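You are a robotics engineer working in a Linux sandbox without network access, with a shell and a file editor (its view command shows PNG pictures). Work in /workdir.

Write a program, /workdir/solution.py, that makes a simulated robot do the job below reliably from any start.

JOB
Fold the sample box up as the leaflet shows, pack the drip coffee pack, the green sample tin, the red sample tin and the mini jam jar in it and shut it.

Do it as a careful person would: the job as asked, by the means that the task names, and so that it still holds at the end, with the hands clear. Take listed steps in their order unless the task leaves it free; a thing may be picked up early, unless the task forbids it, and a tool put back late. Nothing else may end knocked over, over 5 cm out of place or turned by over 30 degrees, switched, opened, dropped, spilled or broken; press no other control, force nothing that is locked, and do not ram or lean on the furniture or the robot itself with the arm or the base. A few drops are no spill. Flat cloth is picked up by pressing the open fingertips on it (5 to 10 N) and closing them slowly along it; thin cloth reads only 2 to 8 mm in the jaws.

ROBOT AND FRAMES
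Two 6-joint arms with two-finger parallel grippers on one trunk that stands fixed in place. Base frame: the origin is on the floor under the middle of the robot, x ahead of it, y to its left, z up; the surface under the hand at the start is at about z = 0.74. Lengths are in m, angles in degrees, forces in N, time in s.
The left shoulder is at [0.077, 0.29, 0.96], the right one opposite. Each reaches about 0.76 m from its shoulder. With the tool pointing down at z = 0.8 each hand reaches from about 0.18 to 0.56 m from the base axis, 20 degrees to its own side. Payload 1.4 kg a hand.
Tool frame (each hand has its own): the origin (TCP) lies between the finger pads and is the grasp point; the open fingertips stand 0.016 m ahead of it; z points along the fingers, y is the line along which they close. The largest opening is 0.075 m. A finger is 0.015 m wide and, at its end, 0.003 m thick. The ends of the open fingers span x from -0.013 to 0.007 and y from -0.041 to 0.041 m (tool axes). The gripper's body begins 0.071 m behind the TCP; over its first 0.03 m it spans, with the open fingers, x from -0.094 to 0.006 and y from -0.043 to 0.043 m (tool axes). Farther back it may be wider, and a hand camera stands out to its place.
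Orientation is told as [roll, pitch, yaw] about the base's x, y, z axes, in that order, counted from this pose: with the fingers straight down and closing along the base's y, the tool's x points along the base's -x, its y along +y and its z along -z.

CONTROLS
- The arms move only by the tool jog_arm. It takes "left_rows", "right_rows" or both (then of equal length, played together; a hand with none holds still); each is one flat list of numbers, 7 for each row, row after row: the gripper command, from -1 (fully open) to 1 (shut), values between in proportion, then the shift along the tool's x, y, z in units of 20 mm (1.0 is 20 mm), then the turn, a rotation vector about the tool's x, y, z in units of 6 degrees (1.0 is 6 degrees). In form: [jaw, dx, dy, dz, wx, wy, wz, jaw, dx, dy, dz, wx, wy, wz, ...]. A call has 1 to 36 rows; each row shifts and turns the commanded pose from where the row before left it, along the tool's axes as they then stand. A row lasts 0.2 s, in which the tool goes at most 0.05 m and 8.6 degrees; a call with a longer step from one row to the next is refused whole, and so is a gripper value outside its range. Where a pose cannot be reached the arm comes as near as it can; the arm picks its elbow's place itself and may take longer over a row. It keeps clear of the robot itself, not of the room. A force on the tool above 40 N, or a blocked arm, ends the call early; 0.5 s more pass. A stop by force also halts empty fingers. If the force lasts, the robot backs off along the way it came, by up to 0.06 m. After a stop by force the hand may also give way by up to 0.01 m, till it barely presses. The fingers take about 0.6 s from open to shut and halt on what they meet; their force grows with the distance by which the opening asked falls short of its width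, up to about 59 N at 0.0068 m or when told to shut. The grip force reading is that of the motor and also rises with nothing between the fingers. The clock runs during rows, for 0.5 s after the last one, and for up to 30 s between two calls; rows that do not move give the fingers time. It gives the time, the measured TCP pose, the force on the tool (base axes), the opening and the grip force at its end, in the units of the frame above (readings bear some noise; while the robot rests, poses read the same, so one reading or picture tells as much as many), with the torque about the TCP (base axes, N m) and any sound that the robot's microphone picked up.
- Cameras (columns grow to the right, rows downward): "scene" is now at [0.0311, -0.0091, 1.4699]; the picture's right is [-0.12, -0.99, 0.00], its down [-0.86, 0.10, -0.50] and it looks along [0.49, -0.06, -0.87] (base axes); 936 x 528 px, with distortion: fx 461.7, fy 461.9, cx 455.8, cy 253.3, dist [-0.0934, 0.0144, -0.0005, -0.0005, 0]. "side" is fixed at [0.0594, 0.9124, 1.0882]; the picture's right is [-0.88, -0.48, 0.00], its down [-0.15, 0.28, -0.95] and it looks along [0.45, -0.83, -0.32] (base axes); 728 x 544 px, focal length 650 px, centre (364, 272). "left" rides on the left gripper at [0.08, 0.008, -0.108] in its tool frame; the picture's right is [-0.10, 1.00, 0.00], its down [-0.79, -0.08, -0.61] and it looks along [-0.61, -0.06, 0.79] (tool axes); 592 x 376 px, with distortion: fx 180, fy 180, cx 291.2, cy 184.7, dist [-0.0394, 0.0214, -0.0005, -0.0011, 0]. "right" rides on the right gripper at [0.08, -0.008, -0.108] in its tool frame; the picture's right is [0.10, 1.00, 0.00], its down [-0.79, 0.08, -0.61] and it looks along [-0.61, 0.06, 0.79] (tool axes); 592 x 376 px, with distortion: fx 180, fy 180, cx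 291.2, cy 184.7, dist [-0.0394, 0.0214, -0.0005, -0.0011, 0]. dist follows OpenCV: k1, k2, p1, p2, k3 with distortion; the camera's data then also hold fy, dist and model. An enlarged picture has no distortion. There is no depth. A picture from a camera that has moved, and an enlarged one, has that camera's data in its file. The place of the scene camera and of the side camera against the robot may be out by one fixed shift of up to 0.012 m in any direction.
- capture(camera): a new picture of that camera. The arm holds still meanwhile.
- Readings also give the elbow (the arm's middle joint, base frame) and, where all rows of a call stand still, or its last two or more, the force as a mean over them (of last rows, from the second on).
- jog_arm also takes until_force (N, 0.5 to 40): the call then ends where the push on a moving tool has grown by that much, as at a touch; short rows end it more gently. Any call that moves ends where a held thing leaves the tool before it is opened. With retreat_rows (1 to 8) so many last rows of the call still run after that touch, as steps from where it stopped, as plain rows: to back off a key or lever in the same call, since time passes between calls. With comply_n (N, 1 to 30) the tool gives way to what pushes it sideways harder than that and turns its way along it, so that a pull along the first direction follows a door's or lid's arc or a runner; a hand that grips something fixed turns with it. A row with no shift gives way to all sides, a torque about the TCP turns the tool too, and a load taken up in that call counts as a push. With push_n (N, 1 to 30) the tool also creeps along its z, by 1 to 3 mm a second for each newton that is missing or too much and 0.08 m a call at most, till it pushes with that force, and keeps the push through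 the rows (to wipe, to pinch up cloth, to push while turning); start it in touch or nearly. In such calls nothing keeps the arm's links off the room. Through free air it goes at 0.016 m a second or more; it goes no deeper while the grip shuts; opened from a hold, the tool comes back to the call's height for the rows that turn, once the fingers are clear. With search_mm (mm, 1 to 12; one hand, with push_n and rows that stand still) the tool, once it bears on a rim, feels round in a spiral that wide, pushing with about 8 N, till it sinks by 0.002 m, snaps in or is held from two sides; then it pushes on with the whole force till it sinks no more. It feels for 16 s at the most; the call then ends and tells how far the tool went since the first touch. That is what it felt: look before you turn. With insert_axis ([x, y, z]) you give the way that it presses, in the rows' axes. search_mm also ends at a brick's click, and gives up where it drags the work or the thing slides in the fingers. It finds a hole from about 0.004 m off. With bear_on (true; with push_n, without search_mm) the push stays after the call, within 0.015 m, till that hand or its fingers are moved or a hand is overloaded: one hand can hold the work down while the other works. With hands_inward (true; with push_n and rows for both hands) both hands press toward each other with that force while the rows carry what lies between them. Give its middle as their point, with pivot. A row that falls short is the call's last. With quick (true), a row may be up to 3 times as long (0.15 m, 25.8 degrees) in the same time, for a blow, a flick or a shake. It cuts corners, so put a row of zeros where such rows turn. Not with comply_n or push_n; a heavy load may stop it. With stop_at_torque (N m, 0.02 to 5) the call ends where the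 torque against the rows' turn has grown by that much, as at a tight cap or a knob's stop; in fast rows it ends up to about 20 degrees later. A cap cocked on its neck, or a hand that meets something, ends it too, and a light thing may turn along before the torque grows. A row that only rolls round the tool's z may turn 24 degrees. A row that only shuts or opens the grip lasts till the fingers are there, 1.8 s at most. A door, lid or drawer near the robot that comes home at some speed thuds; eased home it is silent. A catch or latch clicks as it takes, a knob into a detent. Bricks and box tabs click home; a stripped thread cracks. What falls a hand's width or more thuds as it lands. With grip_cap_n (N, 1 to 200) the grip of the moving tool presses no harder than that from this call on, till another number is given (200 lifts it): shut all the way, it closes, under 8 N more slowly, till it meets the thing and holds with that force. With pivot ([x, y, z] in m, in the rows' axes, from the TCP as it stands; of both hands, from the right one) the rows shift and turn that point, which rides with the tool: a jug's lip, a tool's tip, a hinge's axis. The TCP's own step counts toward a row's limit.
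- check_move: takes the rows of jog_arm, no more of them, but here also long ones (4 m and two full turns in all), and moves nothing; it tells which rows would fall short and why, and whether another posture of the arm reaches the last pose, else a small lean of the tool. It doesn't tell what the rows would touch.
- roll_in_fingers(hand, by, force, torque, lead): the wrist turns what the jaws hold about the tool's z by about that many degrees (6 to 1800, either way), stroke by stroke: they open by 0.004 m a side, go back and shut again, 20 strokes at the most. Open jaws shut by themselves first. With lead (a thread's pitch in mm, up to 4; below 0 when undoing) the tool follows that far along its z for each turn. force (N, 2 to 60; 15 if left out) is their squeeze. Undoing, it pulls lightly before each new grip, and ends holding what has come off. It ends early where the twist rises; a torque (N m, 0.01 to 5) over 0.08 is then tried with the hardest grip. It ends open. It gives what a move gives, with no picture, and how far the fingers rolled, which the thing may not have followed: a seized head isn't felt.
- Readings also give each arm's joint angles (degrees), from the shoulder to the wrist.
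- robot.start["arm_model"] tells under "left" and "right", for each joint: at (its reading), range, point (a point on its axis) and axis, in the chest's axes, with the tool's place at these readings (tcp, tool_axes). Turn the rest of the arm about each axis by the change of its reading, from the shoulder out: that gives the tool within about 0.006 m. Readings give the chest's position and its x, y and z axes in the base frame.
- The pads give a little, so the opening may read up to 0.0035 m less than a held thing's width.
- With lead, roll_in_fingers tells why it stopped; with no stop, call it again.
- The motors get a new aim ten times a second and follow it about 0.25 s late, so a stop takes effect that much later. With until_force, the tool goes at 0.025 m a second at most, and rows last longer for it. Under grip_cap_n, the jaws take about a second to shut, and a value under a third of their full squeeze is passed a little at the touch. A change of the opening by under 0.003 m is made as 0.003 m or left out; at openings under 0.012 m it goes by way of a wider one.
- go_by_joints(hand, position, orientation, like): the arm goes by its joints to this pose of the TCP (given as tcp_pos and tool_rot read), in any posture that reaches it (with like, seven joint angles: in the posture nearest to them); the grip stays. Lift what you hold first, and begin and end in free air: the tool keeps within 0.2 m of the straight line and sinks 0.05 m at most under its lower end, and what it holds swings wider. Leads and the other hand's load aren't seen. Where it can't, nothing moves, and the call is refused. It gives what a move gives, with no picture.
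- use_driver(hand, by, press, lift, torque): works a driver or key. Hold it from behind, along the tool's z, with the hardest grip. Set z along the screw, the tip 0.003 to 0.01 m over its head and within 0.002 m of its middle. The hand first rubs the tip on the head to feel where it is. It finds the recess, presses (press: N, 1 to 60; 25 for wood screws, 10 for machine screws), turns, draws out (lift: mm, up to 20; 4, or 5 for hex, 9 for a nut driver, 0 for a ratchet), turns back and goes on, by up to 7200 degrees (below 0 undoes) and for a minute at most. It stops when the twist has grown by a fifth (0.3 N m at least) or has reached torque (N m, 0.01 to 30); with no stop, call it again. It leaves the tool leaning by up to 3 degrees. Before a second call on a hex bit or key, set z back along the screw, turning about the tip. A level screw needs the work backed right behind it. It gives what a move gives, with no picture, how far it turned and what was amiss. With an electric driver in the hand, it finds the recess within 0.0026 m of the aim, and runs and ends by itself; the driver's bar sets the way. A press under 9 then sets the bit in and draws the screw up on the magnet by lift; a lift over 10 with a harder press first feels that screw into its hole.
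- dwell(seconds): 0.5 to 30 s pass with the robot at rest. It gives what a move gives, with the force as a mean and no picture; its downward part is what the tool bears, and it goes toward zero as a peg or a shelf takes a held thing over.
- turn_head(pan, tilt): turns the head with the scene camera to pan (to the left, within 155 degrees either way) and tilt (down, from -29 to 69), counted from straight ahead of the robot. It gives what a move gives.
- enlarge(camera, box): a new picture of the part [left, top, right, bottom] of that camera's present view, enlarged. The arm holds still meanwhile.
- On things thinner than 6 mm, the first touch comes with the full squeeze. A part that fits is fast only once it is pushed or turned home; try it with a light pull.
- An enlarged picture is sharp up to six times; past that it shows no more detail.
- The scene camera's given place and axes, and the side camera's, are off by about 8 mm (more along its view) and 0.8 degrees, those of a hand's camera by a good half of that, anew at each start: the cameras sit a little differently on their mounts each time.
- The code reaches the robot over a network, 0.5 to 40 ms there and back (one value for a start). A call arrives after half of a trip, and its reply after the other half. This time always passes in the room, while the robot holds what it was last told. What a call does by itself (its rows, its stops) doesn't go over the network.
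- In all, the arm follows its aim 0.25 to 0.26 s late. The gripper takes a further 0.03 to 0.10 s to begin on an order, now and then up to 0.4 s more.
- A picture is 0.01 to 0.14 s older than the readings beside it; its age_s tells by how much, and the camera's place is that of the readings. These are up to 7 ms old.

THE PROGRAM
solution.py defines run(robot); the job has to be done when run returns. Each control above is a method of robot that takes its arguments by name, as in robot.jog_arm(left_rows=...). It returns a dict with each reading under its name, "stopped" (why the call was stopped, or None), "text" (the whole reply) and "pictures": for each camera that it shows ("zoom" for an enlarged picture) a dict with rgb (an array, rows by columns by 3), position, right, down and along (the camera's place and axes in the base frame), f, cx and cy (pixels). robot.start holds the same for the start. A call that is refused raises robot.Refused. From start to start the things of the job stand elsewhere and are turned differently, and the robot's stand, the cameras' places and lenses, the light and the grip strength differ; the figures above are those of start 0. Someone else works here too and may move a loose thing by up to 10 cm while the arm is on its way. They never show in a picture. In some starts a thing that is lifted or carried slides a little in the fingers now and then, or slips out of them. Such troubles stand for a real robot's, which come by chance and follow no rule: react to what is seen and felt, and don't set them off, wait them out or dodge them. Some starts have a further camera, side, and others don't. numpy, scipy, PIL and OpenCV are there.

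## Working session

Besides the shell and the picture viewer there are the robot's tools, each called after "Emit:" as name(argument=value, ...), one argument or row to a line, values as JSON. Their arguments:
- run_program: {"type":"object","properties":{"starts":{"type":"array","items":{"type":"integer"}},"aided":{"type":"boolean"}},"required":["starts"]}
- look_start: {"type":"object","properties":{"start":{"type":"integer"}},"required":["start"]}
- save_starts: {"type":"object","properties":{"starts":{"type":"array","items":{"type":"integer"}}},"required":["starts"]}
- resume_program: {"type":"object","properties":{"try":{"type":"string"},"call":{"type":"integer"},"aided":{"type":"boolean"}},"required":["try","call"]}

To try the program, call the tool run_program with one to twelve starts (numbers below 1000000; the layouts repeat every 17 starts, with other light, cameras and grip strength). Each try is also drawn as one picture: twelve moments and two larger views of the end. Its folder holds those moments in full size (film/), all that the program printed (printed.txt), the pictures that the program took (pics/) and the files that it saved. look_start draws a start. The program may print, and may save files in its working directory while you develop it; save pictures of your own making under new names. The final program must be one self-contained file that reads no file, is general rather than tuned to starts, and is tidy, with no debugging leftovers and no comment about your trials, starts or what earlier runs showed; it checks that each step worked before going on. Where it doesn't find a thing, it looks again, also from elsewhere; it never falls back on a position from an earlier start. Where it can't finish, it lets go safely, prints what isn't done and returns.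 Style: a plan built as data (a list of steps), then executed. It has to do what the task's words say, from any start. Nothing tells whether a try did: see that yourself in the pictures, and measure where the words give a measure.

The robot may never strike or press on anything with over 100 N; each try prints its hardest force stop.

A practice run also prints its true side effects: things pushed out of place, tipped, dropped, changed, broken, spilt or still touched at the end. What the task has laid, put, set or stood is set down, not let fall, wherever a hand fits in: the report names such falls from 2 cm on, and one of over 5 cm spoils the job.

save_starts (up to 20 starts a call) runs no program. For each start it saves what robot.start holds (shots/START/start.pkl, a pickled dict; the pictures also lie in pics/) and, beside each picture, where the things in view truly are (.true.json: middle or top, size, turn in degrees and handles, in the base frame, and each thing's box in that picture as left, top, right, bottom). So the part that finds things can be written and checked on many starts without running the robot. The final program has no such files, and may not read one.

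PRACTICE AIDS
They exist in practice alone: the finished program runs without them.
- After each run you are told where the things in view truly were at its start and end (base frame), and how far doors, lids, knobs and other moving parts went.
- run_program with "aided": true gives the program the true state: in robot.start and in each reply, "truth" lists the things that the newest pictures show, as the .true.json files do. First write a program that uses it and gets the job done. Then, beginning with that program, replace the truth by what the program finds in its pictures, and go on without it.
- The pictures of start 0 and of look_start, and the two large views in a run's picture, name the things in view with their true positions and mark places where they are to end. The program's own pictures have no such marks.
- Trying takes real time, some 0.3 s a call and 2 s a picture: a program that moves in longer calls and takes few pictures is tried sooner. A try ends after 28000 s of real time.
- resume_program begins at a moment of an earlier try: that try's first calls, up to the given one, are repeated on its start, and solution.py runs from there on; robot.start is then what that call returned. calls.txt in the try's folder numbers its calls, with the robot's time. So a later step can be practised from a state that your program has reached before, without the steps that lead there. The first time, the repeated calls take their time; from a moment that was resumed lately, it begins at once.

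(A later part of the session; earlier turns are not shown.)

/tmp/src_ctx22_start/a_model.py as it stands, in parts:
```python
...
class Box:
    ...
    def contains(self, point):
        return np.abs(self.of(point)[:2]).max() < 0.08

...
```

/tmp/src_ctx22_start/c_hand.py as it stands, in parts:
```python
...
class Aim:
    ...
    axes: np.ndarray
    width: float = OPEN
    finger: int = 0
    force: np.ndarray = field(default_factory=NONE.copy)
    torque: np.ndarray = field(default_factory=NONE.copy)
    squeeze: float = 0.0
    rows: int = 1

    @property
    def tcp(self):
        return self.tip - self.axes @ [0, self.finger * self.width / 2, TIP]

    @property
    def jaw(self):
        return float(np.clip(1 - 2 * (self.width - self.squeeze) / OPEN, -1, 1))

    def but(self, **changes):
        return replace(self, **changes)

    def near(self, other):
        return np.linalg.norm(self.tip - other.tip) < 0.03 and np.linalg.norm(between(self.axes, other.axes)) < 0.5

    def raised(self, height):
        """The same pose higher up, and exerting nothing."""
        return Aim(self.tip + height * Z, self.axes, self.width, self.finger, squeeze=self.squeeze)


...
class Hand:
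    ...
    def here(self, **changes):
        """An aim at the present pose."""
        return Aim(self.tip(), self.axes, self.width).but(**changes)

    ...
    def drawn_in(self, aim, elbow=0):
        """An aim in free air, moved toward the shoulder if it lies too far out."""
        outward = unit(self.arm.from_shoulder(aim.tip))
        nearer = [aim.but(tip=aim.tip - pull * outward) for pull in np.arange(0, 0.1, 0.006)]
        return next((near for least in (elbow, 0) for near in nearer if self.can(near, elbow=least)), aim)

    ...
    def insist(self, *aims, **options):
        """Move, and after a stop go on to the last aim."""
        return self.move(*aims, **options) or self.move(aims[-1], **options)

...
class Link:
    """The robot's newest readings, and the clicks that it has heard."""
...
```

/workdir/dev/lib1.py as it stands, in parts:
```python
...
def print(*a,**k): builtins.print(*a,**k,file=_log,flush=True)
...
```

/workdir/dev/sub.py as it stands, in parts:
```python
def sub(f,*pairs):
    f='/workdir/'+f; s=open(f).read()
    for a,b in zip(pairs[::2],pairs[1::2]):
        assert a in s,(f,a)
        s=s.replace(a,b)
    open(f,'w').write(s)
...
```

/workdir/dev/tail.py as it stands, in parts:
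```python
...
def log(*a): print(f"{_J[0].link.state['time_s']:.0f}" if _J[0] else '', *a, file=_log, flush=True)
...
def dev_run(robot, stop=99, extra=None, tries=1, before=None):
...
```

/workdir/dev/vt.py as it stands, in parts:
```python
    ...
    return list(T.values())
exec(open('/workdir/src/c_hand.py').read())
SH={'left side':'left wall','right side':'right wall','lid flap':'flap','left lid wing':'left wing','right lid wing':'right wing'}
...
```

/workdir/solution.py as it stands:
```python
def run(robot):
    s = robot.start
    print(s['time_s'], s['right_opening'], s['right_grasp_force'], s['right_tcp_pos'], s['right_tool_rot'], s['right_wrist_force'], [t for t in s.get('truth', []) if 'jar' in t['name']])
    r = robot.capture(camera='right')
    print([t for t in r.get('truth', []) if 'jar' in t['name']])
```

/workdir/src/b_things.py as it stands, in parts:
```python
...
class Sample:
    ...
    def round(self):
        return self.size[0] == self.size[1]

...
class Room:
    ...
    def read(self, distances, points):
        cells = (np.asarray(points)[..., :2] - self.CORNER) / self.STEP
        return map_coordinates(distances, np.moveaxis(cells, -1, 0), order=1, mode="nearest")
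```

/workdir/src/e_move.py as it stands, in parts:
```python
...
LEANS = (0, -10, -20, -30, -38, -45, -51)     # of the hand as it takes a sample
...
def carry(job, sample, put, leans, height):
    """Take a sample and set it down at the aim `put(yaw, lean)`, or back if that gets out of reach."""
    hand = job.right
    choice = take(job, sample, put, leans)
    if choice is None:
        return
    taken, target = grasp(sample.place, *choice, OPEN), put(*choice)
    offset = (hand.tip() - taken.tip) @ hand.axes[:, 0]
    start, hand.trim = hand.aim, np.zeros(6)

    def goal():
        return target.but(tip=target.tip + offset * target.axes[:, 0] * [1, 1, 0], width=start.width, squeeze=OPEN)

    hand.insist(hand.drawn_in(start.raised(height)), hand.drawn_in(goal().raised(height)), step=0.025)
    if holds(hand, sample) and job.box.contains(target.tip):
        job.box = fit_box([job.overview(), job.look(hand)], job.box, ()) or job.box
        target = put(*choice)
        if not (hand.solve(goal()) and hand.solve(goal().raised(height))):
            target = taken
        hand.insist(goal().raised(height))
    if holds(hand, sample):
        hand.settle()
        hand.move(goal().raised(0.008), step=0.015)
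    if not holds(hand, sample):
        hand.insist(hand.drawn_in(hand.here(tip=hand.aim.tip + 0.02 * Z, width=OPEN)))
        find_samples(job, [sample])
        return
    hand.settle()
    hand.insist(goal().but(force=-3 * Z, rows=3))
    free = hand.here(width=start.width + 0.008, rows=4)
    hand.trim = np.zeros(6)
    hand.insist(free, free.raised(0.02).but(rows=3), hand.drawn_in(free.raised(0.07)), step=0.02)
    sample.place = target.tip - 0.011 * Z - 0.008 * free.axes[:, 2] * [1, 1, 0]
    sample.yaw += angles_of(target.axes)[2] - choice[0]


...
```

Emit:
resume_program(
  try="168_start93",
  call=122,
  aided=true,
)

```text
start 93: the program ran to its end; ended at 158 s after 1 calls; force stops 1, the hardest at 40 N; side effects: none; picture: runs/171_start93/film.png
truly, at the start (base frame, m): sample box middle [0.483, 0.067, 0.741], turned 38.0 degrees; drip coffee pack middle [0.274, -0.02, 0.754], turned 20.0 degrees; sample box inside top [0.482, 0.069, 0.743], turned 38.0 degrees; sample tin middle [0.453, -0.224, 0.754], turned -139.0 degrees; sample tin middle [0.378, -0.144, 0.754], turned -90.0 degrees; mini jam jar middle [0.606, -0.135, 0.757], turned -70.0 degrees; sample box left lid wing middle [0.276, 0.168, 0.741], turned to 0.0 degrees (shut 90.0, open 0.0); sample box left back ear middle [0.331, 0.08, 0.741], turned to 0.0 degrees (shut 90.0, open 0.0); sample box lid middle [0.358, 0.228, 0.741], turned to 0.0 degrees (shut 90.0, open 0.0); sample box back wall middle [0.419, 0.15, 0.741], turned to -0.0 degrees (shut 90.0, open 0.0); sample box left side middle [0.395, -0.001, 0.741], turned to 0.0 degrees (shut 90.0, open 0.0); sample box lid flap middle [0.299, 0.302, 0.741], turned to 0.0 degrees (shut 90.0, open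 0.0); sample box right lid wing middle [0.435, 0.292, 0.741], turned to 0.0 degrees (shut 90.0, open 0.0); sample box right back ear middle [0.507, 0.218, 0.741], turned to 0.0 degrees (shut 90.0, open 0.0); sample box left front ear middle [0.46, -0.084, 0.741], turned to -0.0 degrees (shut 90.0, open 0.0); sample box right side middle [0.571, 0.136, 0.741], turned to 0.0 degrees (shut 90.0, open 0.0)
truly, at the end (base frame, m): sample box middle [0.483, 0.067, 0.741], turned 38.0 degrees; drip coffee pack middle [0.518, -0.357, 0.754], turned 0.0 degrees; sample box inside top [0.482, 0.069, 0.743], turned 38.0 degrees; sample tin middle [0.44, -0.298, 0.755], turned -139.0 degrees; sample tin middle [0.361, -0.27, 0.755], turned -90.0 degrees; mini jam jar middle [0.397, -0.347, 0.757], turned -70.0 degrees; sample box left front ear middle [0.46, -0.084, 0.741], turned to -0.0 degrees (shut 90.0, open 0.0); sample box lid flap middle [0.299, 0.302, 0.741], turned to 0.0 degrees (shut 90.0, open 0.0); sample box right lid wing middle [0.435, 0.292, 0.741], turned to 0.0 degrees (shut 90.0, open 0.0); sample box lid middle [0.358, 0.228, 0.741], turned to 0.0 degrees (shut 90.0, open 0.0); sample box left side middle [0.395, -0.001, 0.741], turned to 0.0 degrees (shut 90.0, open 0.0); sample box inner wall middle [0.582, -0.059, 0.741], turned to 0.0 degrees (shut 90.0, open 0.0); sample box wall top middle [0.565, -0.037, 0.741], turned to -0.0 degrees (shut 90.0, open 0.0); sample box left lid wing middle [0.276, 0.168, 0.741], turned to 0.0 degrees (shut 90.0, open 0.0); sample box front wall middle [0.547, -0.015, 0.741], turned to -0.0 degrees (shut 90.0, open 0.0); sample box right back ear middle [0.507, 0.218, 0.741], turned to 0.0 degrees (shut 90.0, open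 0.0)
truly, parts that move: sample box left lid wing turns from 90 (shut) to 0 (open) degrees: 0 at the start, 0 to 0 on the way, 0 at the end; sample box left back ear turns from 90 (shut) to 0 (open) degrees: 0 at the start, 0 to 0 on the way, 0 at the end; sample box lid turns from 90 (shut) to 0 (open) degrees: 0 at the start, 0 to 0 on the way, 0 at the end; sample box back wall turns from 90 (shut) to 0 (open) degrees: -0 at the start, -0 to -0 on the way, -0 at the end; sample box left side turns from 90 (shut) to 0 (open) degrees: 0 at the start, 0 to 0 on the way, 0 at the end; sample box lid flap turns from 90 (shut) to 0 (open) degrees: 0 at the start, 0 to 0 on the way, 0 at the end; sample box right lid wing turns from 90 (shut) to 0 (open) degrees: 0 at the start, 0 to 0 on the way, 0 at the end; sample box right back ear turns from 90 (shut) to 0 (open) degrees: 0 at the start, 0 to 0 on the way, 0 at the end
158.4 0.0511 0.0 [0.3885, -0.3444, 0.7499] [6.8, -23.4, 26.5] [-0.7, 0.2, 1.0] [{'name': 'mini jam jar', 'centre': [0.397, -0.347, 0.757], 'size': [0.043, 0.043, 0.034], 'yaw': -70.0, 'tilt': 0, 'foot_top_z': [0.74, 0.774]}]
[{'name': 'mini jam jar', 'centre': [0.397, -0.347, 0.757], 'size': [0.043, 0.043, 0.034], 'yaw': -70.0, 'tilt': 0, 'foot_top_z': [0.74, 0.774]}]
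```

```bash
cd /workdir; ls runs/170_start93/pics runs/171_start93/pics; python3 - <<'E'
import cv2,glob,numpy as np
f=[sorted(glob.glob(f'/workdir/runs/{r}_start93/pics/*right.png'))[-1] for r in (169,170,171) if glob.glob(f'/workdir/runs/{r}_start93/pics/*right.png')]
print(f)
cv2.imwrite('/tmp/v.png',np.hstack([cv2.imread(x) for x in f]))
E
```

```text
runs/170_start93/pics:
147_right.json
147_right.png

runs/171_start93/pics:
149_right.json
149_right.png
['/workdir/runs/169_start93/pics/138_right.png', '/workdir/runs/170_start93/pics/147_right.png', '/workdir/runs/171_start93/pics/149_right.png']
```

```bash
cd /workdir; sh dev/build.sh; cat /tmp/body.py; cat dev/build.sh; cat > /tmp/body.py <<'E'
def run(robot):
    def before(J):
        def _c(self, control, _f=Link.call, **kw):
            r = _f(self, control, **kw)
            if _calls[0] > 108:
                h = J.right; tj = _truth.get('mini jam jar', {})
                log(_calls[0], control, [f.name for f in traceback.extract_stack() if f.name not in ('move', 'insist', '_call', '_c', 'follow', 'drive')][-1], 'tip', h.tip() * 1000, 'aim', h.aim.tip * 1000, 'j', h.joints, 'trim', h.trim, 'w', round(h.width * 1000, 1), r['right_grasp_force'], r['right_wrist_force'], tj.get('centre'), tj.get('tilt'), [_truth[k]['centre'] for k in ('tin0', 'tin1')])
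            return r
        Link.call = _c
    dev_run(robot, stop=5, before=before)
E
sh dev/build.sh
```

```text
def run(robot): dev_run(robot, tries=3)
cd /workdir; cat src/*.py dev/tail.py /tmp/body.py > solution.py; python3 -m py_compile solution.py
```

Emit:
resume_program(
  try="168_start93",
  call=52,
  aided=true,
)

```text
start 93: the program ran to its end; ended at 159 s after 69 calls; force stops 0; side effects: none; picture: runs/172_start93/film.png
truly, at the start (base frame, m): sample box middle [0.483, 0.067, 0.741], turned 38.0 degrees; drip coffee pack middle [0.274, -0.02, 0.754], turned 20.0 degrees; sample box inside top [0.482, 0.069, 0.743], turned 38.0 degrees; sample tin middle [0.453, -0.224, 0.754], turned -139.0 degrees; sample tin middle [0.378, -0.144, 0.754], turned -90.0 degrees; mini jam jar middle [0.606, -0.135, 0.757], turned -70.0 degrees; sample box left lid wing middle [0.276, 0.168, 0.741], turned to 0.0 degrees (shut 90.0, open 0.0); sample box left back ear middle [0.331, 0.08, 0.741], turned to 0.0 degrees (shut 90.0, open 0.0); sample box lid middle [0.358, 0.228, 0.741], turned to 0.0 degrees (shut 90.0, open 0.0); sample box back wall middle [0.419, 0.15, 0.741], turned to -0.0 degrees (shut 90.0, open 0.0); sample box left side middle [0.395, -0.001, 0.741], turned to 0.0 degrees (shut 90.0, open 0.0); sample box lid flap middle [0.299, 0.302, 0.741], turned to 0.0 degrees (shut 90.0, open 0.0); sample box right lid wing middle [0.435, 0.292, 0.741], turned to 0.0 degrees (shut 90.0, open 0.0); sample box right back ear middle [0.507, 0.218, 0.741], turned to 0.0 degrees (shut 90.0, open 0.0); sample box left front ear middle [0.46, -0.084, 0.741], turned to -0.0 degrees (shut 90.0, open 0.0); sample box right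 side middle [0.571, 0.136, 0.741], turned to 0.0 degrees (shut 90.0, open 0.0)
truly, at the end (base frame, m): sample box middle [0.483, 0.067, 0.741], turned 38.0 degrees; drip coffee pack middle [0.517, -0.357, 0.754], turned 0.0 degrees; sample box inside top [0.482, 0.069, 0.743], turned 38.0 degrees; sample tin middle [0.434, -0.3, 0.755], turned -143.0 degrees; sample tin middle [0.363, -0.268, 0.755], turned -89.0 degrees; mini jam jar middle [0.406, -0.347, 0.757], turned -69.0 degrees; sample box left front ear middle [0.46, -0.084, 0.741], turned to -0.0 degrees (shut 90.0, open 0.0); sample box lid flap middle [0.299, 0.302, 0.741], turned to 0.0 degrees (shut 90.0, open 0.0); sample box left side middle [0.395, -0.001, 0.741], turned to 0.0 degrees (shut 90.0, open 0.0); sample box left back ear middle [0.331, 0.08, 0.741], turned to 0.0 degrees (shut 90.0, open 0.0); sample box right lid wing middle [0.435, 0.292, 0.741], turned to 0.0 degrees (shut 90.0, open 0.0); sample box lid middle [0.358, 0.228, 0.741], turned to 0.0 degrees (shut 90.0, open 0.0); sample box front wall middle [0.547, -0.015, 0.741], turned to -0.0 degrees (shut 90.0, open 0.0); sample box left lid wing middle [0.276, 0.168, 0.741], turned to 0.0 degrees (shut 90.0, open 0.0); sample box wall top middle [0.565, -0.037, 0.741], turned to -0.0 degrees (shut 90.0, open 0.0); sample box inner wall middle [0.582, -0.059, 0.741], turned to 0.0 degrees (shut 90.0, open 0.0)
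truly, parts that move: sample box left lid wing turns from 90 (shut) to 0 (open) degrees: 0 at the start, 0 to 0 on the way, 0 at the end; sample box left back ear turns from 90 (shut) to 0 (open) degrees: 0 at the start, 0 to 0 on the way, 0 at the end; sample box lid turns from 90 (shut) to 0 (open) degrees: 0 at the start, 0 to 0 on the way, 0 at the end; sample box back wall turns from 90 (shut) to 0 (open) degrees: -0 at the start, -0 to -0 on the way, -0 at the end; sample box left side turns from 90 (shut) to 0 (open) degrees: 0 at the start, 0 to 0 on the way, 0 at the end; sample box lid flap turns from 90 (shut) to 0 (open) degrees: 0 at the start, 0 to 0 on the way, 0 at the end; sample box right lid wing turns from 90 (shut) to 0 (open) degrees: 0 at the start, 0 to 0 on the way, 0 at the end; sample box right back ear turns from 90 (shut) to 0 (open) degrees: 0 at the start, 0 to 0 on the way, 0 at the end
```

```bash
cd /workdir; cut -c1-330 runs/172_start93/log.txt
```

```text
54 resumed /workdir/runs/168_start93/steps.pkl find the samples 0.1
54 == 3 find the samples (call 51, real 33) [0.483 0.067 y38 t0 ]
54 == 4 clear the work place (call 52, real 35) [0.483 0.067 y38 t0 ]
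137 109 jog_arm take tip [ 600.8 -130.6  756.7] aim [ 599.7 -130.6  752.5] j [ 15.   69.4  46.4  40.1  82.4 -11.6] trim [0. 0. 0. 0. 0. 0.] w 74.9 0.1 [-1.9, -0.4, 0.9] [0.606, -0.135, 0.757] 0 [[0.363, -0.268, 0.755], [0.379, -0.145, 0.755]]
138 110 jog_arm settle tip [ 600.3 -130.   752.5] aim [ 599.7 -130.6  752.5] j [ 14.9  70.1  45.9  40.2  81.8 -11.8] trim [-0.1  0.4 -0.1 -0.  -0.3 -0.1] w 74.9 0.0 [-1.9, 0.3, 0.7] [0.606, -0.135, 0.757] 0 [[0.363, -0.268, 0.755], [0.379, -0.145, 0.755]]
142 111 dwell wait tip [ 600.3 -130.   752.5] aim [ 599.7 -130.6  752.5] j [ 14.9  70.1  45.9  40.2  81.8 -11.8] trim [-0.1  0.4 -0.1 -0.  -0.3 -0.1] w 74.9 0.1 [-2.5, -0.1, -0.1] [0.606, -0.135, 0.757] 0 [[0.363, -0.268, 0.755], [0.379, -0.145, 0.755]]
146 112 jog_arm take tip [ 599.  -130.8  750.3] aim [ 599.7 -130.6  752.5] j [ 14.9  70.2  46.1  40.2  81.9 -11.9] trim [-0.1  0.4 -0.1 -0.  -0.3 -0.1] w 42.1 16.2 [0.5, -0.5, 0.1] [0.605, -0.134, 0.757] 0 [[0.363, -0.268, 0.755], [0.379, -0.145, 0.755]]
150 113 jog_arm carry tip [ 398.  -349.   793.2] aim [ 398.7 -348.7  796. ] j [-12.7  22.3 122.3  18.6  70.1 -37.1] trim [0. 0. 0. 0. 0. 0.] w 41.8 14.5 [2.0, 0.3, -0.8] [0.408, -0.348, 0.797] 2 [[0.363, -0.268, 0.755], [0.379, -0.145, 0.755]]
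151 114 jog_arm settle tip [ 397.8 -349.   795.3] aim [ 398.7 -348.7  796. ] j [-12.9  21.9 122.4  18.8  69.6 -37.6] trim [-0.1 -0.4  0.1 -0.2 -0.4 -0.3] w 41.8 14.8 [1.2, -0.2, -1.0] [0.409, -0.348, 0.799] 2 [[0.363, -0.268, 0.755], [0.379, -0.145, 0.755]]
152 115 jog_arm carry tip [ 398.6 -349.2  762.2] aim [ 398.7 -348.7  759. ] j [-12.9  27.2 124.5  11.1  69.6 -37.7] trim [-0.1 -0.4  0.1 -0.2 -0.4 -0.3] w 41.8 15.1 [1.6, -0.5, 1.7] [0.409, -0.349, 0.766] 2 [[0.363, -0.268, 0.755], [0.379, -0.145, 0.755]]
153 116 jog_arm settle tip [ 399.1 -348.7  759.2] aim [ 398.7 -348.7  759. ] j [-12.8  27.8 124.5  10.5  69.6 -37.7] trim [-0.1  0.   0.2 -0.7 -0.5 -0.1] w 41.8 14.6 [-0.5, 0.4, 0.7] [0.41, -0.349, 0.763] 2 [[0.363, -0.268, 0.755], [0.379, -0.145, 0.755]]
154 117 jog_arm carry tip [ 395.8 -347.   754.1] aim [ 398.7 -348.7  751. ] j [-12.8  28.4 125.2   9.7  69.4 -37.6] trim [-0.1  0.   0.2 -0.7 -0.5 -0.1] w 41.8 14.7 [-0.1, 0.2, 5.4] [0.406, -0.347, 0.757] 0 [[0.363, -0.268, 0.755], [0.379, -0.145, 0.755]]
157 118 jog_arm carry tip [ 394.6 -347.7  821.2] aim [ 395.8 -347.   824.1] j [-12.9  18.  120.5  25.1  69.4 -37.7] trim [0. 0. 0. 0. 0. 0.] w 50.8 0.0 [-0.1, -1.1, -0.2] [0.406, -0.347, 0.757] 0 [[0.363, -0.268, 0.755], [0.379, -0.145, 0.755]]
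158 119 jog_arm rise tip [ 394.9 -347.4  858. ] aim [ 394.6 -347.7  860.2] j [-12.8  13.9 116.2  33.6  69.5 -37.7] trim [0. 0. 0. 0. 0. 0.] w 50.8 0.1 [-2.6, 0.2, -1.4] [0.406, -0.347, 0.757] 0 [[0.363, -0.268, 0.755], [0.379, -0.145, 0.755]]
159 120 go_by_joints swing_to tip [ 270.3 -181.5  917.4] aim [ 394.6 -347.7  860.2] j [ 21.9  10.7 104.2  71.6  89.1  23.3] trim [0. 0. 0. 0. 0. 0.] w 50.8 0.1 [-2.8, -1.3, -1.1] [0.406, -0.347, 0.757] 0 [[0.363, -0.268, 0.755], [0.379, -0.145, 0.755]]
159 == 5 lay the blank out (call 120, real 126) [0.483 0.067 y38 t0 ]
```

```bash
cd /workdir; grep -l "not held" runs/1[3-7]*/log.txt | head -20; grep -n "carry(\|grasp_force\|set_aside(" src/*.py; cat dev/sub.py
```

```text
runs/140_start33/log.txt
runs/141_start39/log.txt
runs/141_start45/log.txt
runs/145_start43/log.txt
runs/145_start59/log.txt
runs/151_start52/log.txt
runs/151_start54/log.txt
runs/157_start65/log.txt
runs/162_start76/log.txt
runs/162_start81/log.txt
runs/162_start84/log.txt
runs/162_start91/log.txt
runs/168_start108/log.txt
src/e_move.py:217:def carry(job, sample, put, leans, height):
src/e_move.py:257:def set_aside(job, sample, clear):
src/e_move.py:270:            carry(job, sample, put, LEANS, 0.072 if job.box.contains(sample.place) else 0.045)
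src/e_move.py:291:        set_aside(job, sample, partial(clear, sample))
src/g_front.py:161:            drag = min(8 + 1.2 * job.link.state["right_grasp_force"], 24)
src/h_lid.py:39:            carry(job, sample, put, leans, 0.072)
src/h_lid.py:41:            set_aside(job, sample, partial(within_reach, job))
def sub(f,*pairs):
    f='/workdir/'+f; s=open(f).read()
    for a,b in zip(pairs[::2],pairs[1::2]):
        assert a in s,(f,a)
        s=s.replace(a,b)
    open(f,'w').write(s)
def cut(f,a,b,new):
    f='/workdir/'+f; s=open(f).read(); i=s.index(a); j=s.index(b,i) if b else len(s)
    open(f,'w').write(s[:i]+new+s[j:])
```

```bash
cd /workdir; for f in runs/162_start{76,81,84,91} runs/168_start108 runs/157_start65 runs/151_start52; do echo "## $f"; grep -B3 -A3 "not held" $f/log.txt | cut -c1-200; done
```

```text
## runs/162_start76
52 == 3 find the samples (call 51, real 106) [0.483 0.067 y38 t0 ]
52 == 4 clear the work place (call 52, real 109) [0.483 0.067 y38 t0 ]
153    !! stopped in row 6 (right hand): the held thing left the tool carry
156   not held 0.0
156   not held 0.0
156   not held 0.0
185 == 5 lay the blank out (call 143, real 288) [0.483 0.067 y38 t0 ]
187   fit [0.9 0.4] 0 err [-5.7  0.4] -0.1  (0.1s)
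196   fit [ 19.2 -12.3] 1 err [-6.  -0.1] 0.1  (0.1s)
## runs/162_start81
52 == 4 clear the work place (call 52, real 111) [0.504 0.278 y21 t0 ]
56   coffee pack 0.88 [321.1 -81.2] moved [-0.4 -5.7] err [-6.9 -4.2] z0.754 t0
66    !! stopped in row 5 (right hand): the held thing left the tool carry
69   not held 0.0
69   not held 0.0
69   not held 0.0
168 == 5 lay the blank out (call 130, real 266) [0.504 0.278 y21 t0 ]
170   fit [ 0.7 -0.2] 0 err [-9.  -2.5] 1.0  (0.1s)
179   fit [ 6.9 17.9] -8 err [-7.9 -3.5] 0.4  (0.1s)
## runs/162_start84
970   fit [1.6 5.2] -0 err [-5.6 -3.2] 0.3 RBe=86/94 (0.1s)
970 == 21 pack the red tin (call 735, real 1477) [0.387 0.061 y-12 t0 L=89 R=90 LFe=90 RFe=90 LBe=86 RBe=94 F=90 T=80 I=99 Fl=63 LW=91 RW=88]
984    !! stopped in row 8 (right hand): the held thing left the tool carry
986   not held 0.0
986   not held 0.0
986   not held 0.0
1004   fit [-0.9 -0.3] -0 err [-6.4 -3.5] 0.3 RBe=86/94 (0.1s)
1013   fit [0.7 0.5] 0 err [-5.8 -3. ] 0.3 RBe=87/94 (0.1s)
1013 == 22 pack the jam jar (call 772, real 1527) [0.387 0.061 y-12 t0 L=89 R=90 LFe=90 RFe=90 LBe=86 RBe=94 F=90 T=80 I=99 Fl=63 LW=91 RW=88]
## runs/162_start91
52 == 4 clear the work place (call 52, real 101) [0.422 0.237 y14 t0 ]
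76   red tin 0.00 [274.5 -37.5] moved [9.5 2. ] err [-21.5  89.5] z0.755 t0
88    !! stopped in row 5 (right hand): the held thing left the tool carry
90   not held 0.0
90   not held 0.0
90   not held 0.0
115   green tin 1.00 [ 417.5 -159.6] moved [-1.5 -5.1] err [-26.5  76.4] z0.755 t0
116   green tin 1.00 [ 418.3 -158.6] moved [0.8 1. ] err [-25.7  77.4] z0.755 t0
149    !! stopped in row 5 (right hand): the held thing left the tool carry
152   not held 0.0
152   not held 0.0
152   not held 0.0
186 == 5 lay the blank out (call 149, real 281) [0.422 0.237 y14 t0 ]
188   fit [ 0.2 -0.7] 0 err [ -1.4 -12.3] -0.5  (0.1s)
197   fit [ 6.3 22.2] -3 err [ -3.4 -11.4] -0.2  (0.1s)
## runs/168_start108
922   fit [0.3 0.2] 0 err [-1.6 -2.4] 0.4  (0.1s)
922 == 22 pack the jam jar (call 687, real 979) [0.388 0.068 y-15 t0 L=89 R=89 LFe=90 RFe=90 LBe=90 RBe=94 F=90 T=80 I=99 Fl=64 LW=90 RW=91]
936    !! stopped in row 13 (right hand): the held thing left the tool carry
939   not held 0.0
939   not held 0.0
939   not held 0.0
960   fit [-1.3  1.3] 0 err [-2.9 -1.1] 0.4  (0.1s)
972   fit [ 0.8 -0.6] -0 err [-2.1 -1.7] 0.4  (0.1s)
972 == 23 shut the lid (call 730, real 1020) [0.388 0.068 y-15 t0 L=89 R=89 LFe=90 RFe=90 LBe=90 RBe=94 F=90 T=80 I=99 Fl=64 LW=90 RW=91]
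## runs/157_start65
54 == 4 clear the work place (call 52, real 96) [0.337 0.298 y21 t0 ]
123   red tin 0.21 [545.8  79.3] moved [ 3.3 -9.7] err [-5.2 50.3] z0.755 t0
137    !! stopped in row 6 (right hand): the held thing left the tool carry
140   not held 0.0
140   not held 0.0
140   not held 0.0
167 == 5 lay the blank out (call 132, real 201) [0.337 0.298 y21 t0 ]
170   fit [0.2 0.3] -0 err [ 1.1 -2.1] -0.3  (0.1s)
180   fit [-0.2  9.1] 1 err [-0.3 -3.1] -0.2  (0.1s)
## runs/151_start52
878   fit [ 0.5 -0.7] -0 err [  1.5 -13.3] 0.3 RBe=87/95 (0.1s)
878 == 22 pack the jam jar (call 671, real 1078) [0.364 0.044 y-5 t0 L=89 R=89 LFe=90 RFe=90 LBe=93 RBe=95 F=90 T=80 I=99 Fl=65 LW=89 RW=89]
889    !! stopped in row 5 (right hand): the held thing left the tool carry
893   not held 0.0
893   not held 0.0
893   not held 0.0
911   fit [-1.2  2. ] 0 err [  0.3 -11.3] 0.3 RBe=87/95 (0.1s)
923   fit [ 1.1 -1.6] 0 err [  1.4 -12.9] 0.4 RBe=87/95 (0.1s)
923 == 23 shut the lid (call 709, real 1124) [0.364 0.044 y-5 t0 L=89 R=89 LFe=90 RFe=90 LBe=93 RBe=95 F=90 T=80 I=99 Fl=65 LW=89 RW=89]
```

```bash
cd /workdir; python3 - <<'E'
exec(open('/workdir/dev/sub.py').read())
sub('src/e_move.py',
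'''def carry(job, sample, put, leans, height):
''','''def release(hand, widths):
    """Stop pressing, open the jaws and go up; while the thing stays wedged in them, do so again with the next width."""
    hand.trim = np.zeros(6)
    down = hand.here(squeeze=hand.aim.squeeze, rows=2)
    for width in widths:
        free = down.but(width=min(width, OPEN), squeeze=0, rows=4)
        hand.insist(down)
        hand.insist(free, free.raised(0.02).but(rows=3), hand.drawn_in(free.raised(0.07)), step=0.02)
        if hand.grip < 1:
            break
        down = free
    return free


def carry(job, sample, put, leans):
''',
'''    start, hand.trim = hand.aim, np.zeros(6)
''','''    start, hand.trim = hand.aim, np.zeros(6)
    way = np.linspace(taken.tip, target.tip, 20)
    over = any(other.gap(way).min() < sample.radius + 0.02 for other in job.samples if other is not sample)
    height = 0.072 if over or job.box.contains(taken.tip) or job.box.contains(target.tip) else 0.045
''',
'''    free = hand.here(width=start.width + 0.008, rows=4)
    hand.trim = np.zeros(6)
    hand.insist(free, free.raised(0.02).but(rows=3), hand.drawn_in(free.raised(0.07)), step=0.02)
''','''    free = release(hand, start.width + np.array([0.008, 0.015, 0.03]))
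''',
'carry(job, sample, put, LEANS, 0.072 if job.box.contains(sample.place) else 0.045)','carry(job, sample, put, LEANS)')
sub('src/h_lid.py','carry(job, sample, put, leans, 0.072)','carry(job, sample, put, leans)')
sub('src/g_front.py','job.link.state["right_grasp_force"]','job.right.grip')
sub('src/c_hand.py','''    @property
    def axes(self):
        return self.arm.true_pose''','''    @property
    def grip(self):
        return self.link.state[self.name + "_grasp_force"]

    @property
    def axes(self):
        return self.arm.true_pose''')
E
sed -n 150,170p src/g_front.py; cat src/z_plan.py; sed -n 80,225p src/h_lid.py
```

```text
    for tilt in (0, -3, 3, -3, -6, 0, 3, -3, 0, -6):
        if job.link.clicks >= heard + 2 or strokes == 4:
            break
        hand.follow([astride(0.015, min(hand.width + 0.009, 0.03), tilt, rows=2)], NONE, 0.005, 0.008, tries=2)
        hand.insist(astride(0.015, 0.01, tilt, squeeze=OPEN, rows=4), rest=7, grip=24)
        if hand.width < 0.0075:
            return False
        if hand.width < 0.0115:
            light, strokes = hand.width - 0.0002 * strokes, strokes + 1
            hand.insist(astride(0.015, 0.018, rows=2), astride(0.03, 0.018, rows=2))
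            hand.insist(astride(0.03, light, rows=4), rest=4)
            drag = min(8 + 1.2 * job.right.grip, 24)
            hand.move(astride(0.024, light, rows=4).but(force=-drag * Z), rest=2)
    return strokes > 0


def press_front_wall(job, heard):
    """Press on the wall top till both tabs have clicked; tells whether the wall is fast."""
    def ridge(box):
        return FrontWall(box).astride(-0.003, 0.053, 0.002, 0)



# --------------------------------------------------------------------------- the plan

PLAN = [
    ("find the flat box", find_blank),
    ("calibrate the left arm", partial(calibrate, side="left")),
    ("calibrate the right arm", partial(calibrate, side="right")),
    ("find the samples", find_samples),
    ("clear the work place", clear_work_place),
    ("lay the blank out", partial(move_box, pose=first_pose)),
    ("fold the right wall up", partial(fold, name="right wall", goal=72, top=138)),
    ("set the box straight", partial(move_box, pose=folding_pose)),
    ("fold the left wall up", partial(fold, name="left wall", goal=72, top=138, lean=-15)),
    ("fold the back ears in", fold_back_ears),
    ("fold the front ears in", fold_front_ears),
    ("crease the wall top", partial(fold, name="wall top", goal=15, top=85, along=-0.01, lean=-11, last_roll=31)),
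    ("close the front wall", close_front_wall),
    ("lay the lid flat", lay_lid_flat),
    ("set the box for packing", partial(move_box, pose=packing_pose)),
    ("check the back ears", check_back_ears),
    ("fold the flap up", partial(fold, name="flap", goal=48, top=112, lean=-10)),
    ("fold the right wing up", partial(fold, name="right wing", goal=82, wish=87, top=150)),
    ("fold the left wing up", partial(fold, name="left wing", goal=82, wish=87, top=150, lean=-15)),
    ("pack the coffee pack", partial(pack, name="coffee pack")),
    ("pack the green tin", partial(pack, name="green tin")),
    ("pack the red tin", partial(pack, name="red tin")),
    ("pack the jam jar", partial(pack, name="jam jar")),
    ("shut the lid", shut_lid),
]
GO_BACK = {"shut the lid": "lay the lid flat"}      # after a failure; other steps are just repeated
ATTEMPTS = 3


def run(robot):
    job, names, failures, number = Job(robot), [name for name, _ in PLAN], [], 0
    while number < len(PLAN):
        name, step = PLAN[number]
        try:
            step(job)
            number += 1
        except Exception as trouble:
            print(f"Trouble with '{name}': {trouble}")
            job.clear_hands()
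            failures.append(name)
            if failures.count(name) == ATTEMPTS:
                print("Not done:", "; ".join(names[number:]))
                return
            number = names.index(GO_BACK.get(name, name))
    print("The box is folded, packed and shut.")
    """Measure the lid from behind; returns the angles of its two creases."""
    job.watch(job.left, lambda box: Lid(box).pushing(20, 0, 0.22, 40, 0), {"back wall": (0, 95), "lid": (0, 95)})
    return job.box.angle["back wall"], job.box.angle["lid"]


def hold_box(job):
    """Hold the box down by a tin in it, leaning out of the lid's way."""
    tin = next(sample for sample in job.samples if sample.name == "green tin")
    hold_down(job, job.right, (*tin.slot[:2], HALF + tin.size[2]), job.box.axes.T @ turn(X, 45) @ tool(), 0, 11)


def lay_lid_flat(job):
    """If the lid stands up, push it back and press it to the table."""
    if job.box.angle["back wall"] < 10:
        return
    job.park(job.right, wide=True)
    back, lid = look_at_lid(job)
    if back + lid > 140:
        raise Trouble("the lid is stuck half shut")
    hand, aims = job.left, Lid(job.box)
    reach = aims.spot(back, lid, 0.135, -0.075)
    before = Aim(aims.plane.at(*reach), aims.plane.axes(0, -15), 0)
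    hand.travel(before.raised(0.07), 0.26)
    pushes = [aims.pushing(*row, 0.12, 0, -push, -0.004) for *row, push in
              ((0.6 * back, lid, 1), (0.2 * back, lid, 1.5), (0, 0.7 * lid, 2), (0, 0.3 * lid, 3), (0, 0, 6))]
    hand.insist(before, *pushes, step=0.02)
    job.link.wait(5)
    hand.let_go(0.12)
    if sum(look_at_lid(job)) > 50:
        raise Trouble("the lid does not lie down")


def crease_back_wall(job):
    """Pull the lid up by its flap, till it stays high enough for a finger to get under it."""
    hand = job.left
    for attempt in range(5):
        back, lid = look_at_lid(job)
        if back + lid > 22 - 2 * attempt:
            return back, lid
        aims = Lid(job.box)
        hand.insist(aims.pinching(back, lid, 0, 0.065, 0.03, 0))
        hand.settle(0.003)
        hand.insist(aims.pinching(back, lid, 0, 0.021, 0.03, 0), step=0.015)
        hand.settle(0.003)
        hand.insist(aims.pinching(back, lid, rows=3), rest=5, grip=12)
        hand.trim = np.zeros(6)
        hand.insist(*[aims.pinching(angle, 5, 2) for angle in np.linspace(back + 8, 65, 6)], step=0.025)
        job.link.wait(4)
        free = partial(aims.pinching, 30, 3, 0, width=0.06, squeeze=0)
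        hand.insist(aims.pinching(50, 4, 1), aims.pinching(34, 3), free(rows=3), free(reach=0.085), rest=0)
        job.box.angle["back wall"] = 32
    raise Trouble("the back wall does not come up")


def swing_lid(job, back, lid):
    """Push the back wall up and the lid over, till the flap hangs above the front wall."""
    hand, aims = job.left, Lid(job.box)
    under = aims.pushing(back, lid, 0.115, 48, 0, 0.05)
    under.tip[2] = max(under.tip[2], TABLE + 0.02)
    hand.insist(under.but(tip=under.tip + aims.plane.way(0.06, 0)), under)
    hand.trim = np.zeros(6)
    raising = [(15, 25, 0.11, 52, 1.5), (30, 25, 0.095, 54, 2), (46, 25, 0.07, 54, 2.5), (62, 25, 0.045, 52, 3.2),
               (78, 22, 0.04, 48, 3.5), (90, 18, 0.04, 45, 3.5)]
    hand.insist(*[aims.pushing(*row) for row in raising if row[0] + row[1] > back + lid + 5], step=0.025)
    job.link.wait(4)
    offset = hand.follow([aims.pushing(90, angle, reach, 42, push) for angle, reach, push in
                          ((14, 0.075, 2.5), (16, 0.125, 2), (26, 0.128, 2.2), (34, 0.125, 1.8))], tolerance=0.005, most=0.015, tries=2)
    job.link.wait(3)
    held = job.right.aim.raised(0)
    if not job.right.insist(held, held.but(tip=held.tip - 0.05 * held.axes[:, 2]), held.but(tip=held.tip - 0.12 * Y + 0.06 * Z), rest=0):
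        job.park(job.right)
    hand.follow([aims.pushing(90, *row, 1.7) for row in ((45, 0.118, 38), (56, 0.108, 34), (66, 0.097, 30))],
                offset, 0.003, 0.015, tries=2)


def look_at_flap(job):
    """Measure the lid and its flap from beside the front wall."""
    job.watch(job.right, lambda box: Lid(box, -0.01).tucking(-0.135, 0, 22, 0.07), {"lid": (44, 97), "flap": (-5, 110)})
    return job.box.angle["lid"], job.box.angle["flap"]


def lower_lid(job, angle, push, offset=NONE):
    return job.left.follow([Lid(job.box).pushing(90, angle, 0.075, 35, push)], offset, 0.003, 0.015, tries=2)


def tuck_flap(job):
    """Guide the flap in behind the front wall as the lid comes down, unless it holds the lid down already."""
    hand, offset = job.right, lower_lid(job, 64, 3)
    job.box.angle.update({"back wall": 90, "lid": 64})
    lid, _ = look_at_flap(job)
    if lid < 50 or job.box.angle["back wall"] < 78:
        raise Trouble("the lid is stuck")
    if lid > 76:
        return False
    offset = lower_lid(job, 64, 3.5, offset)
    tucking = Lid(job.box, -0.01).tucking
    hand.insist(tucking(-0.112, 0, 12))
    hand.settle(0.003)
    hand.trim = np.zeros(6)
    lead = hand.follow([tucking(*row) for row in ((-0.096, 1, 12), (-0.084, 2, 12), (-0.073, 2.5, 15), (-0.063, 2.8, 18))],
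                       tolerance=0.003, most=0.012, tries=2)
    offset = lower_lid(job, 70, 5, offset)
    hand.follow([tucking(-0.063, 2.8, 19)], lead, 0.003, 0.012, tries=2)
    lower_lid(job, 80, 4, lower_lid(job, 76, 5, offset))
    hand.insist(tucking(-0.085), tucking(-0.13, z=0.07), rest=0)
    job.box.angle["lid"] = 85
    return True


def press_lid(job, seconds):
    """Press the lid home, then lift the finger a little; returns the angle at which the lid stays."""
    pushing = Lid(job.box).pushing
    job.left.insist(pushing(90, 90, 0.075, 30, 8).but(rows=4))
    job.link.wait(seconds)
    job.left.insist(pushing(90, 90, 0.075, 30, 0), pushing(90, 68, 0.075, 35, 0))
    job.link.wait(5)
    lid, flap = look_at_flap(job)
    return lid if flap > 58 else 0


def is_shut(job):
    """Whether the scene camera sees the outline of a shut box, and card all over it."""
    view = job.stand_back()
    job.box = fit_box([view], job.box, ()) or job.box
    hull = np.zeros_like(view.card)
    cv2.fillConvexPoly(hull, cv2.convexHull(view.project(np.vstack(job.box.outlines())).round().astype(np.int32)), 1)
    card = cv2.morphologyEx(view.card, cv2.MORPH_CLOSE, np.ones((7, 7))) & cv2.dilate(hull, np.ones((25, 25)))
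    return (card & hull).sum() > 0.85 * (card | hull).sum()


def shut_lid(job):
    job.park(job.right)
    hold_box(job)
    swing_lid(job, *crease_back_wall(job))
    with suppress(Trouble):
        tuck_flap(job)
        for attempt in range(6):
            lid, flap = look_at_flap(job)
            if (lid < 76 or flap < 58) and tuck_flap(job):
                continue
            if press_lid(job, 5 + 5 * attempt) > 88.5 - attempt:
                break
    job.left.insist(*[Lid(job.box).pushing(90, angle, 0.085, tilt, 0) for angle, tilt in ((55, 36), (30, 42), (0, 45))], rest=0)
    if not is_shut(job):
        job.box.angle.update(SPRUNG)
        raise Trouble("the lid does not stay shut")
```

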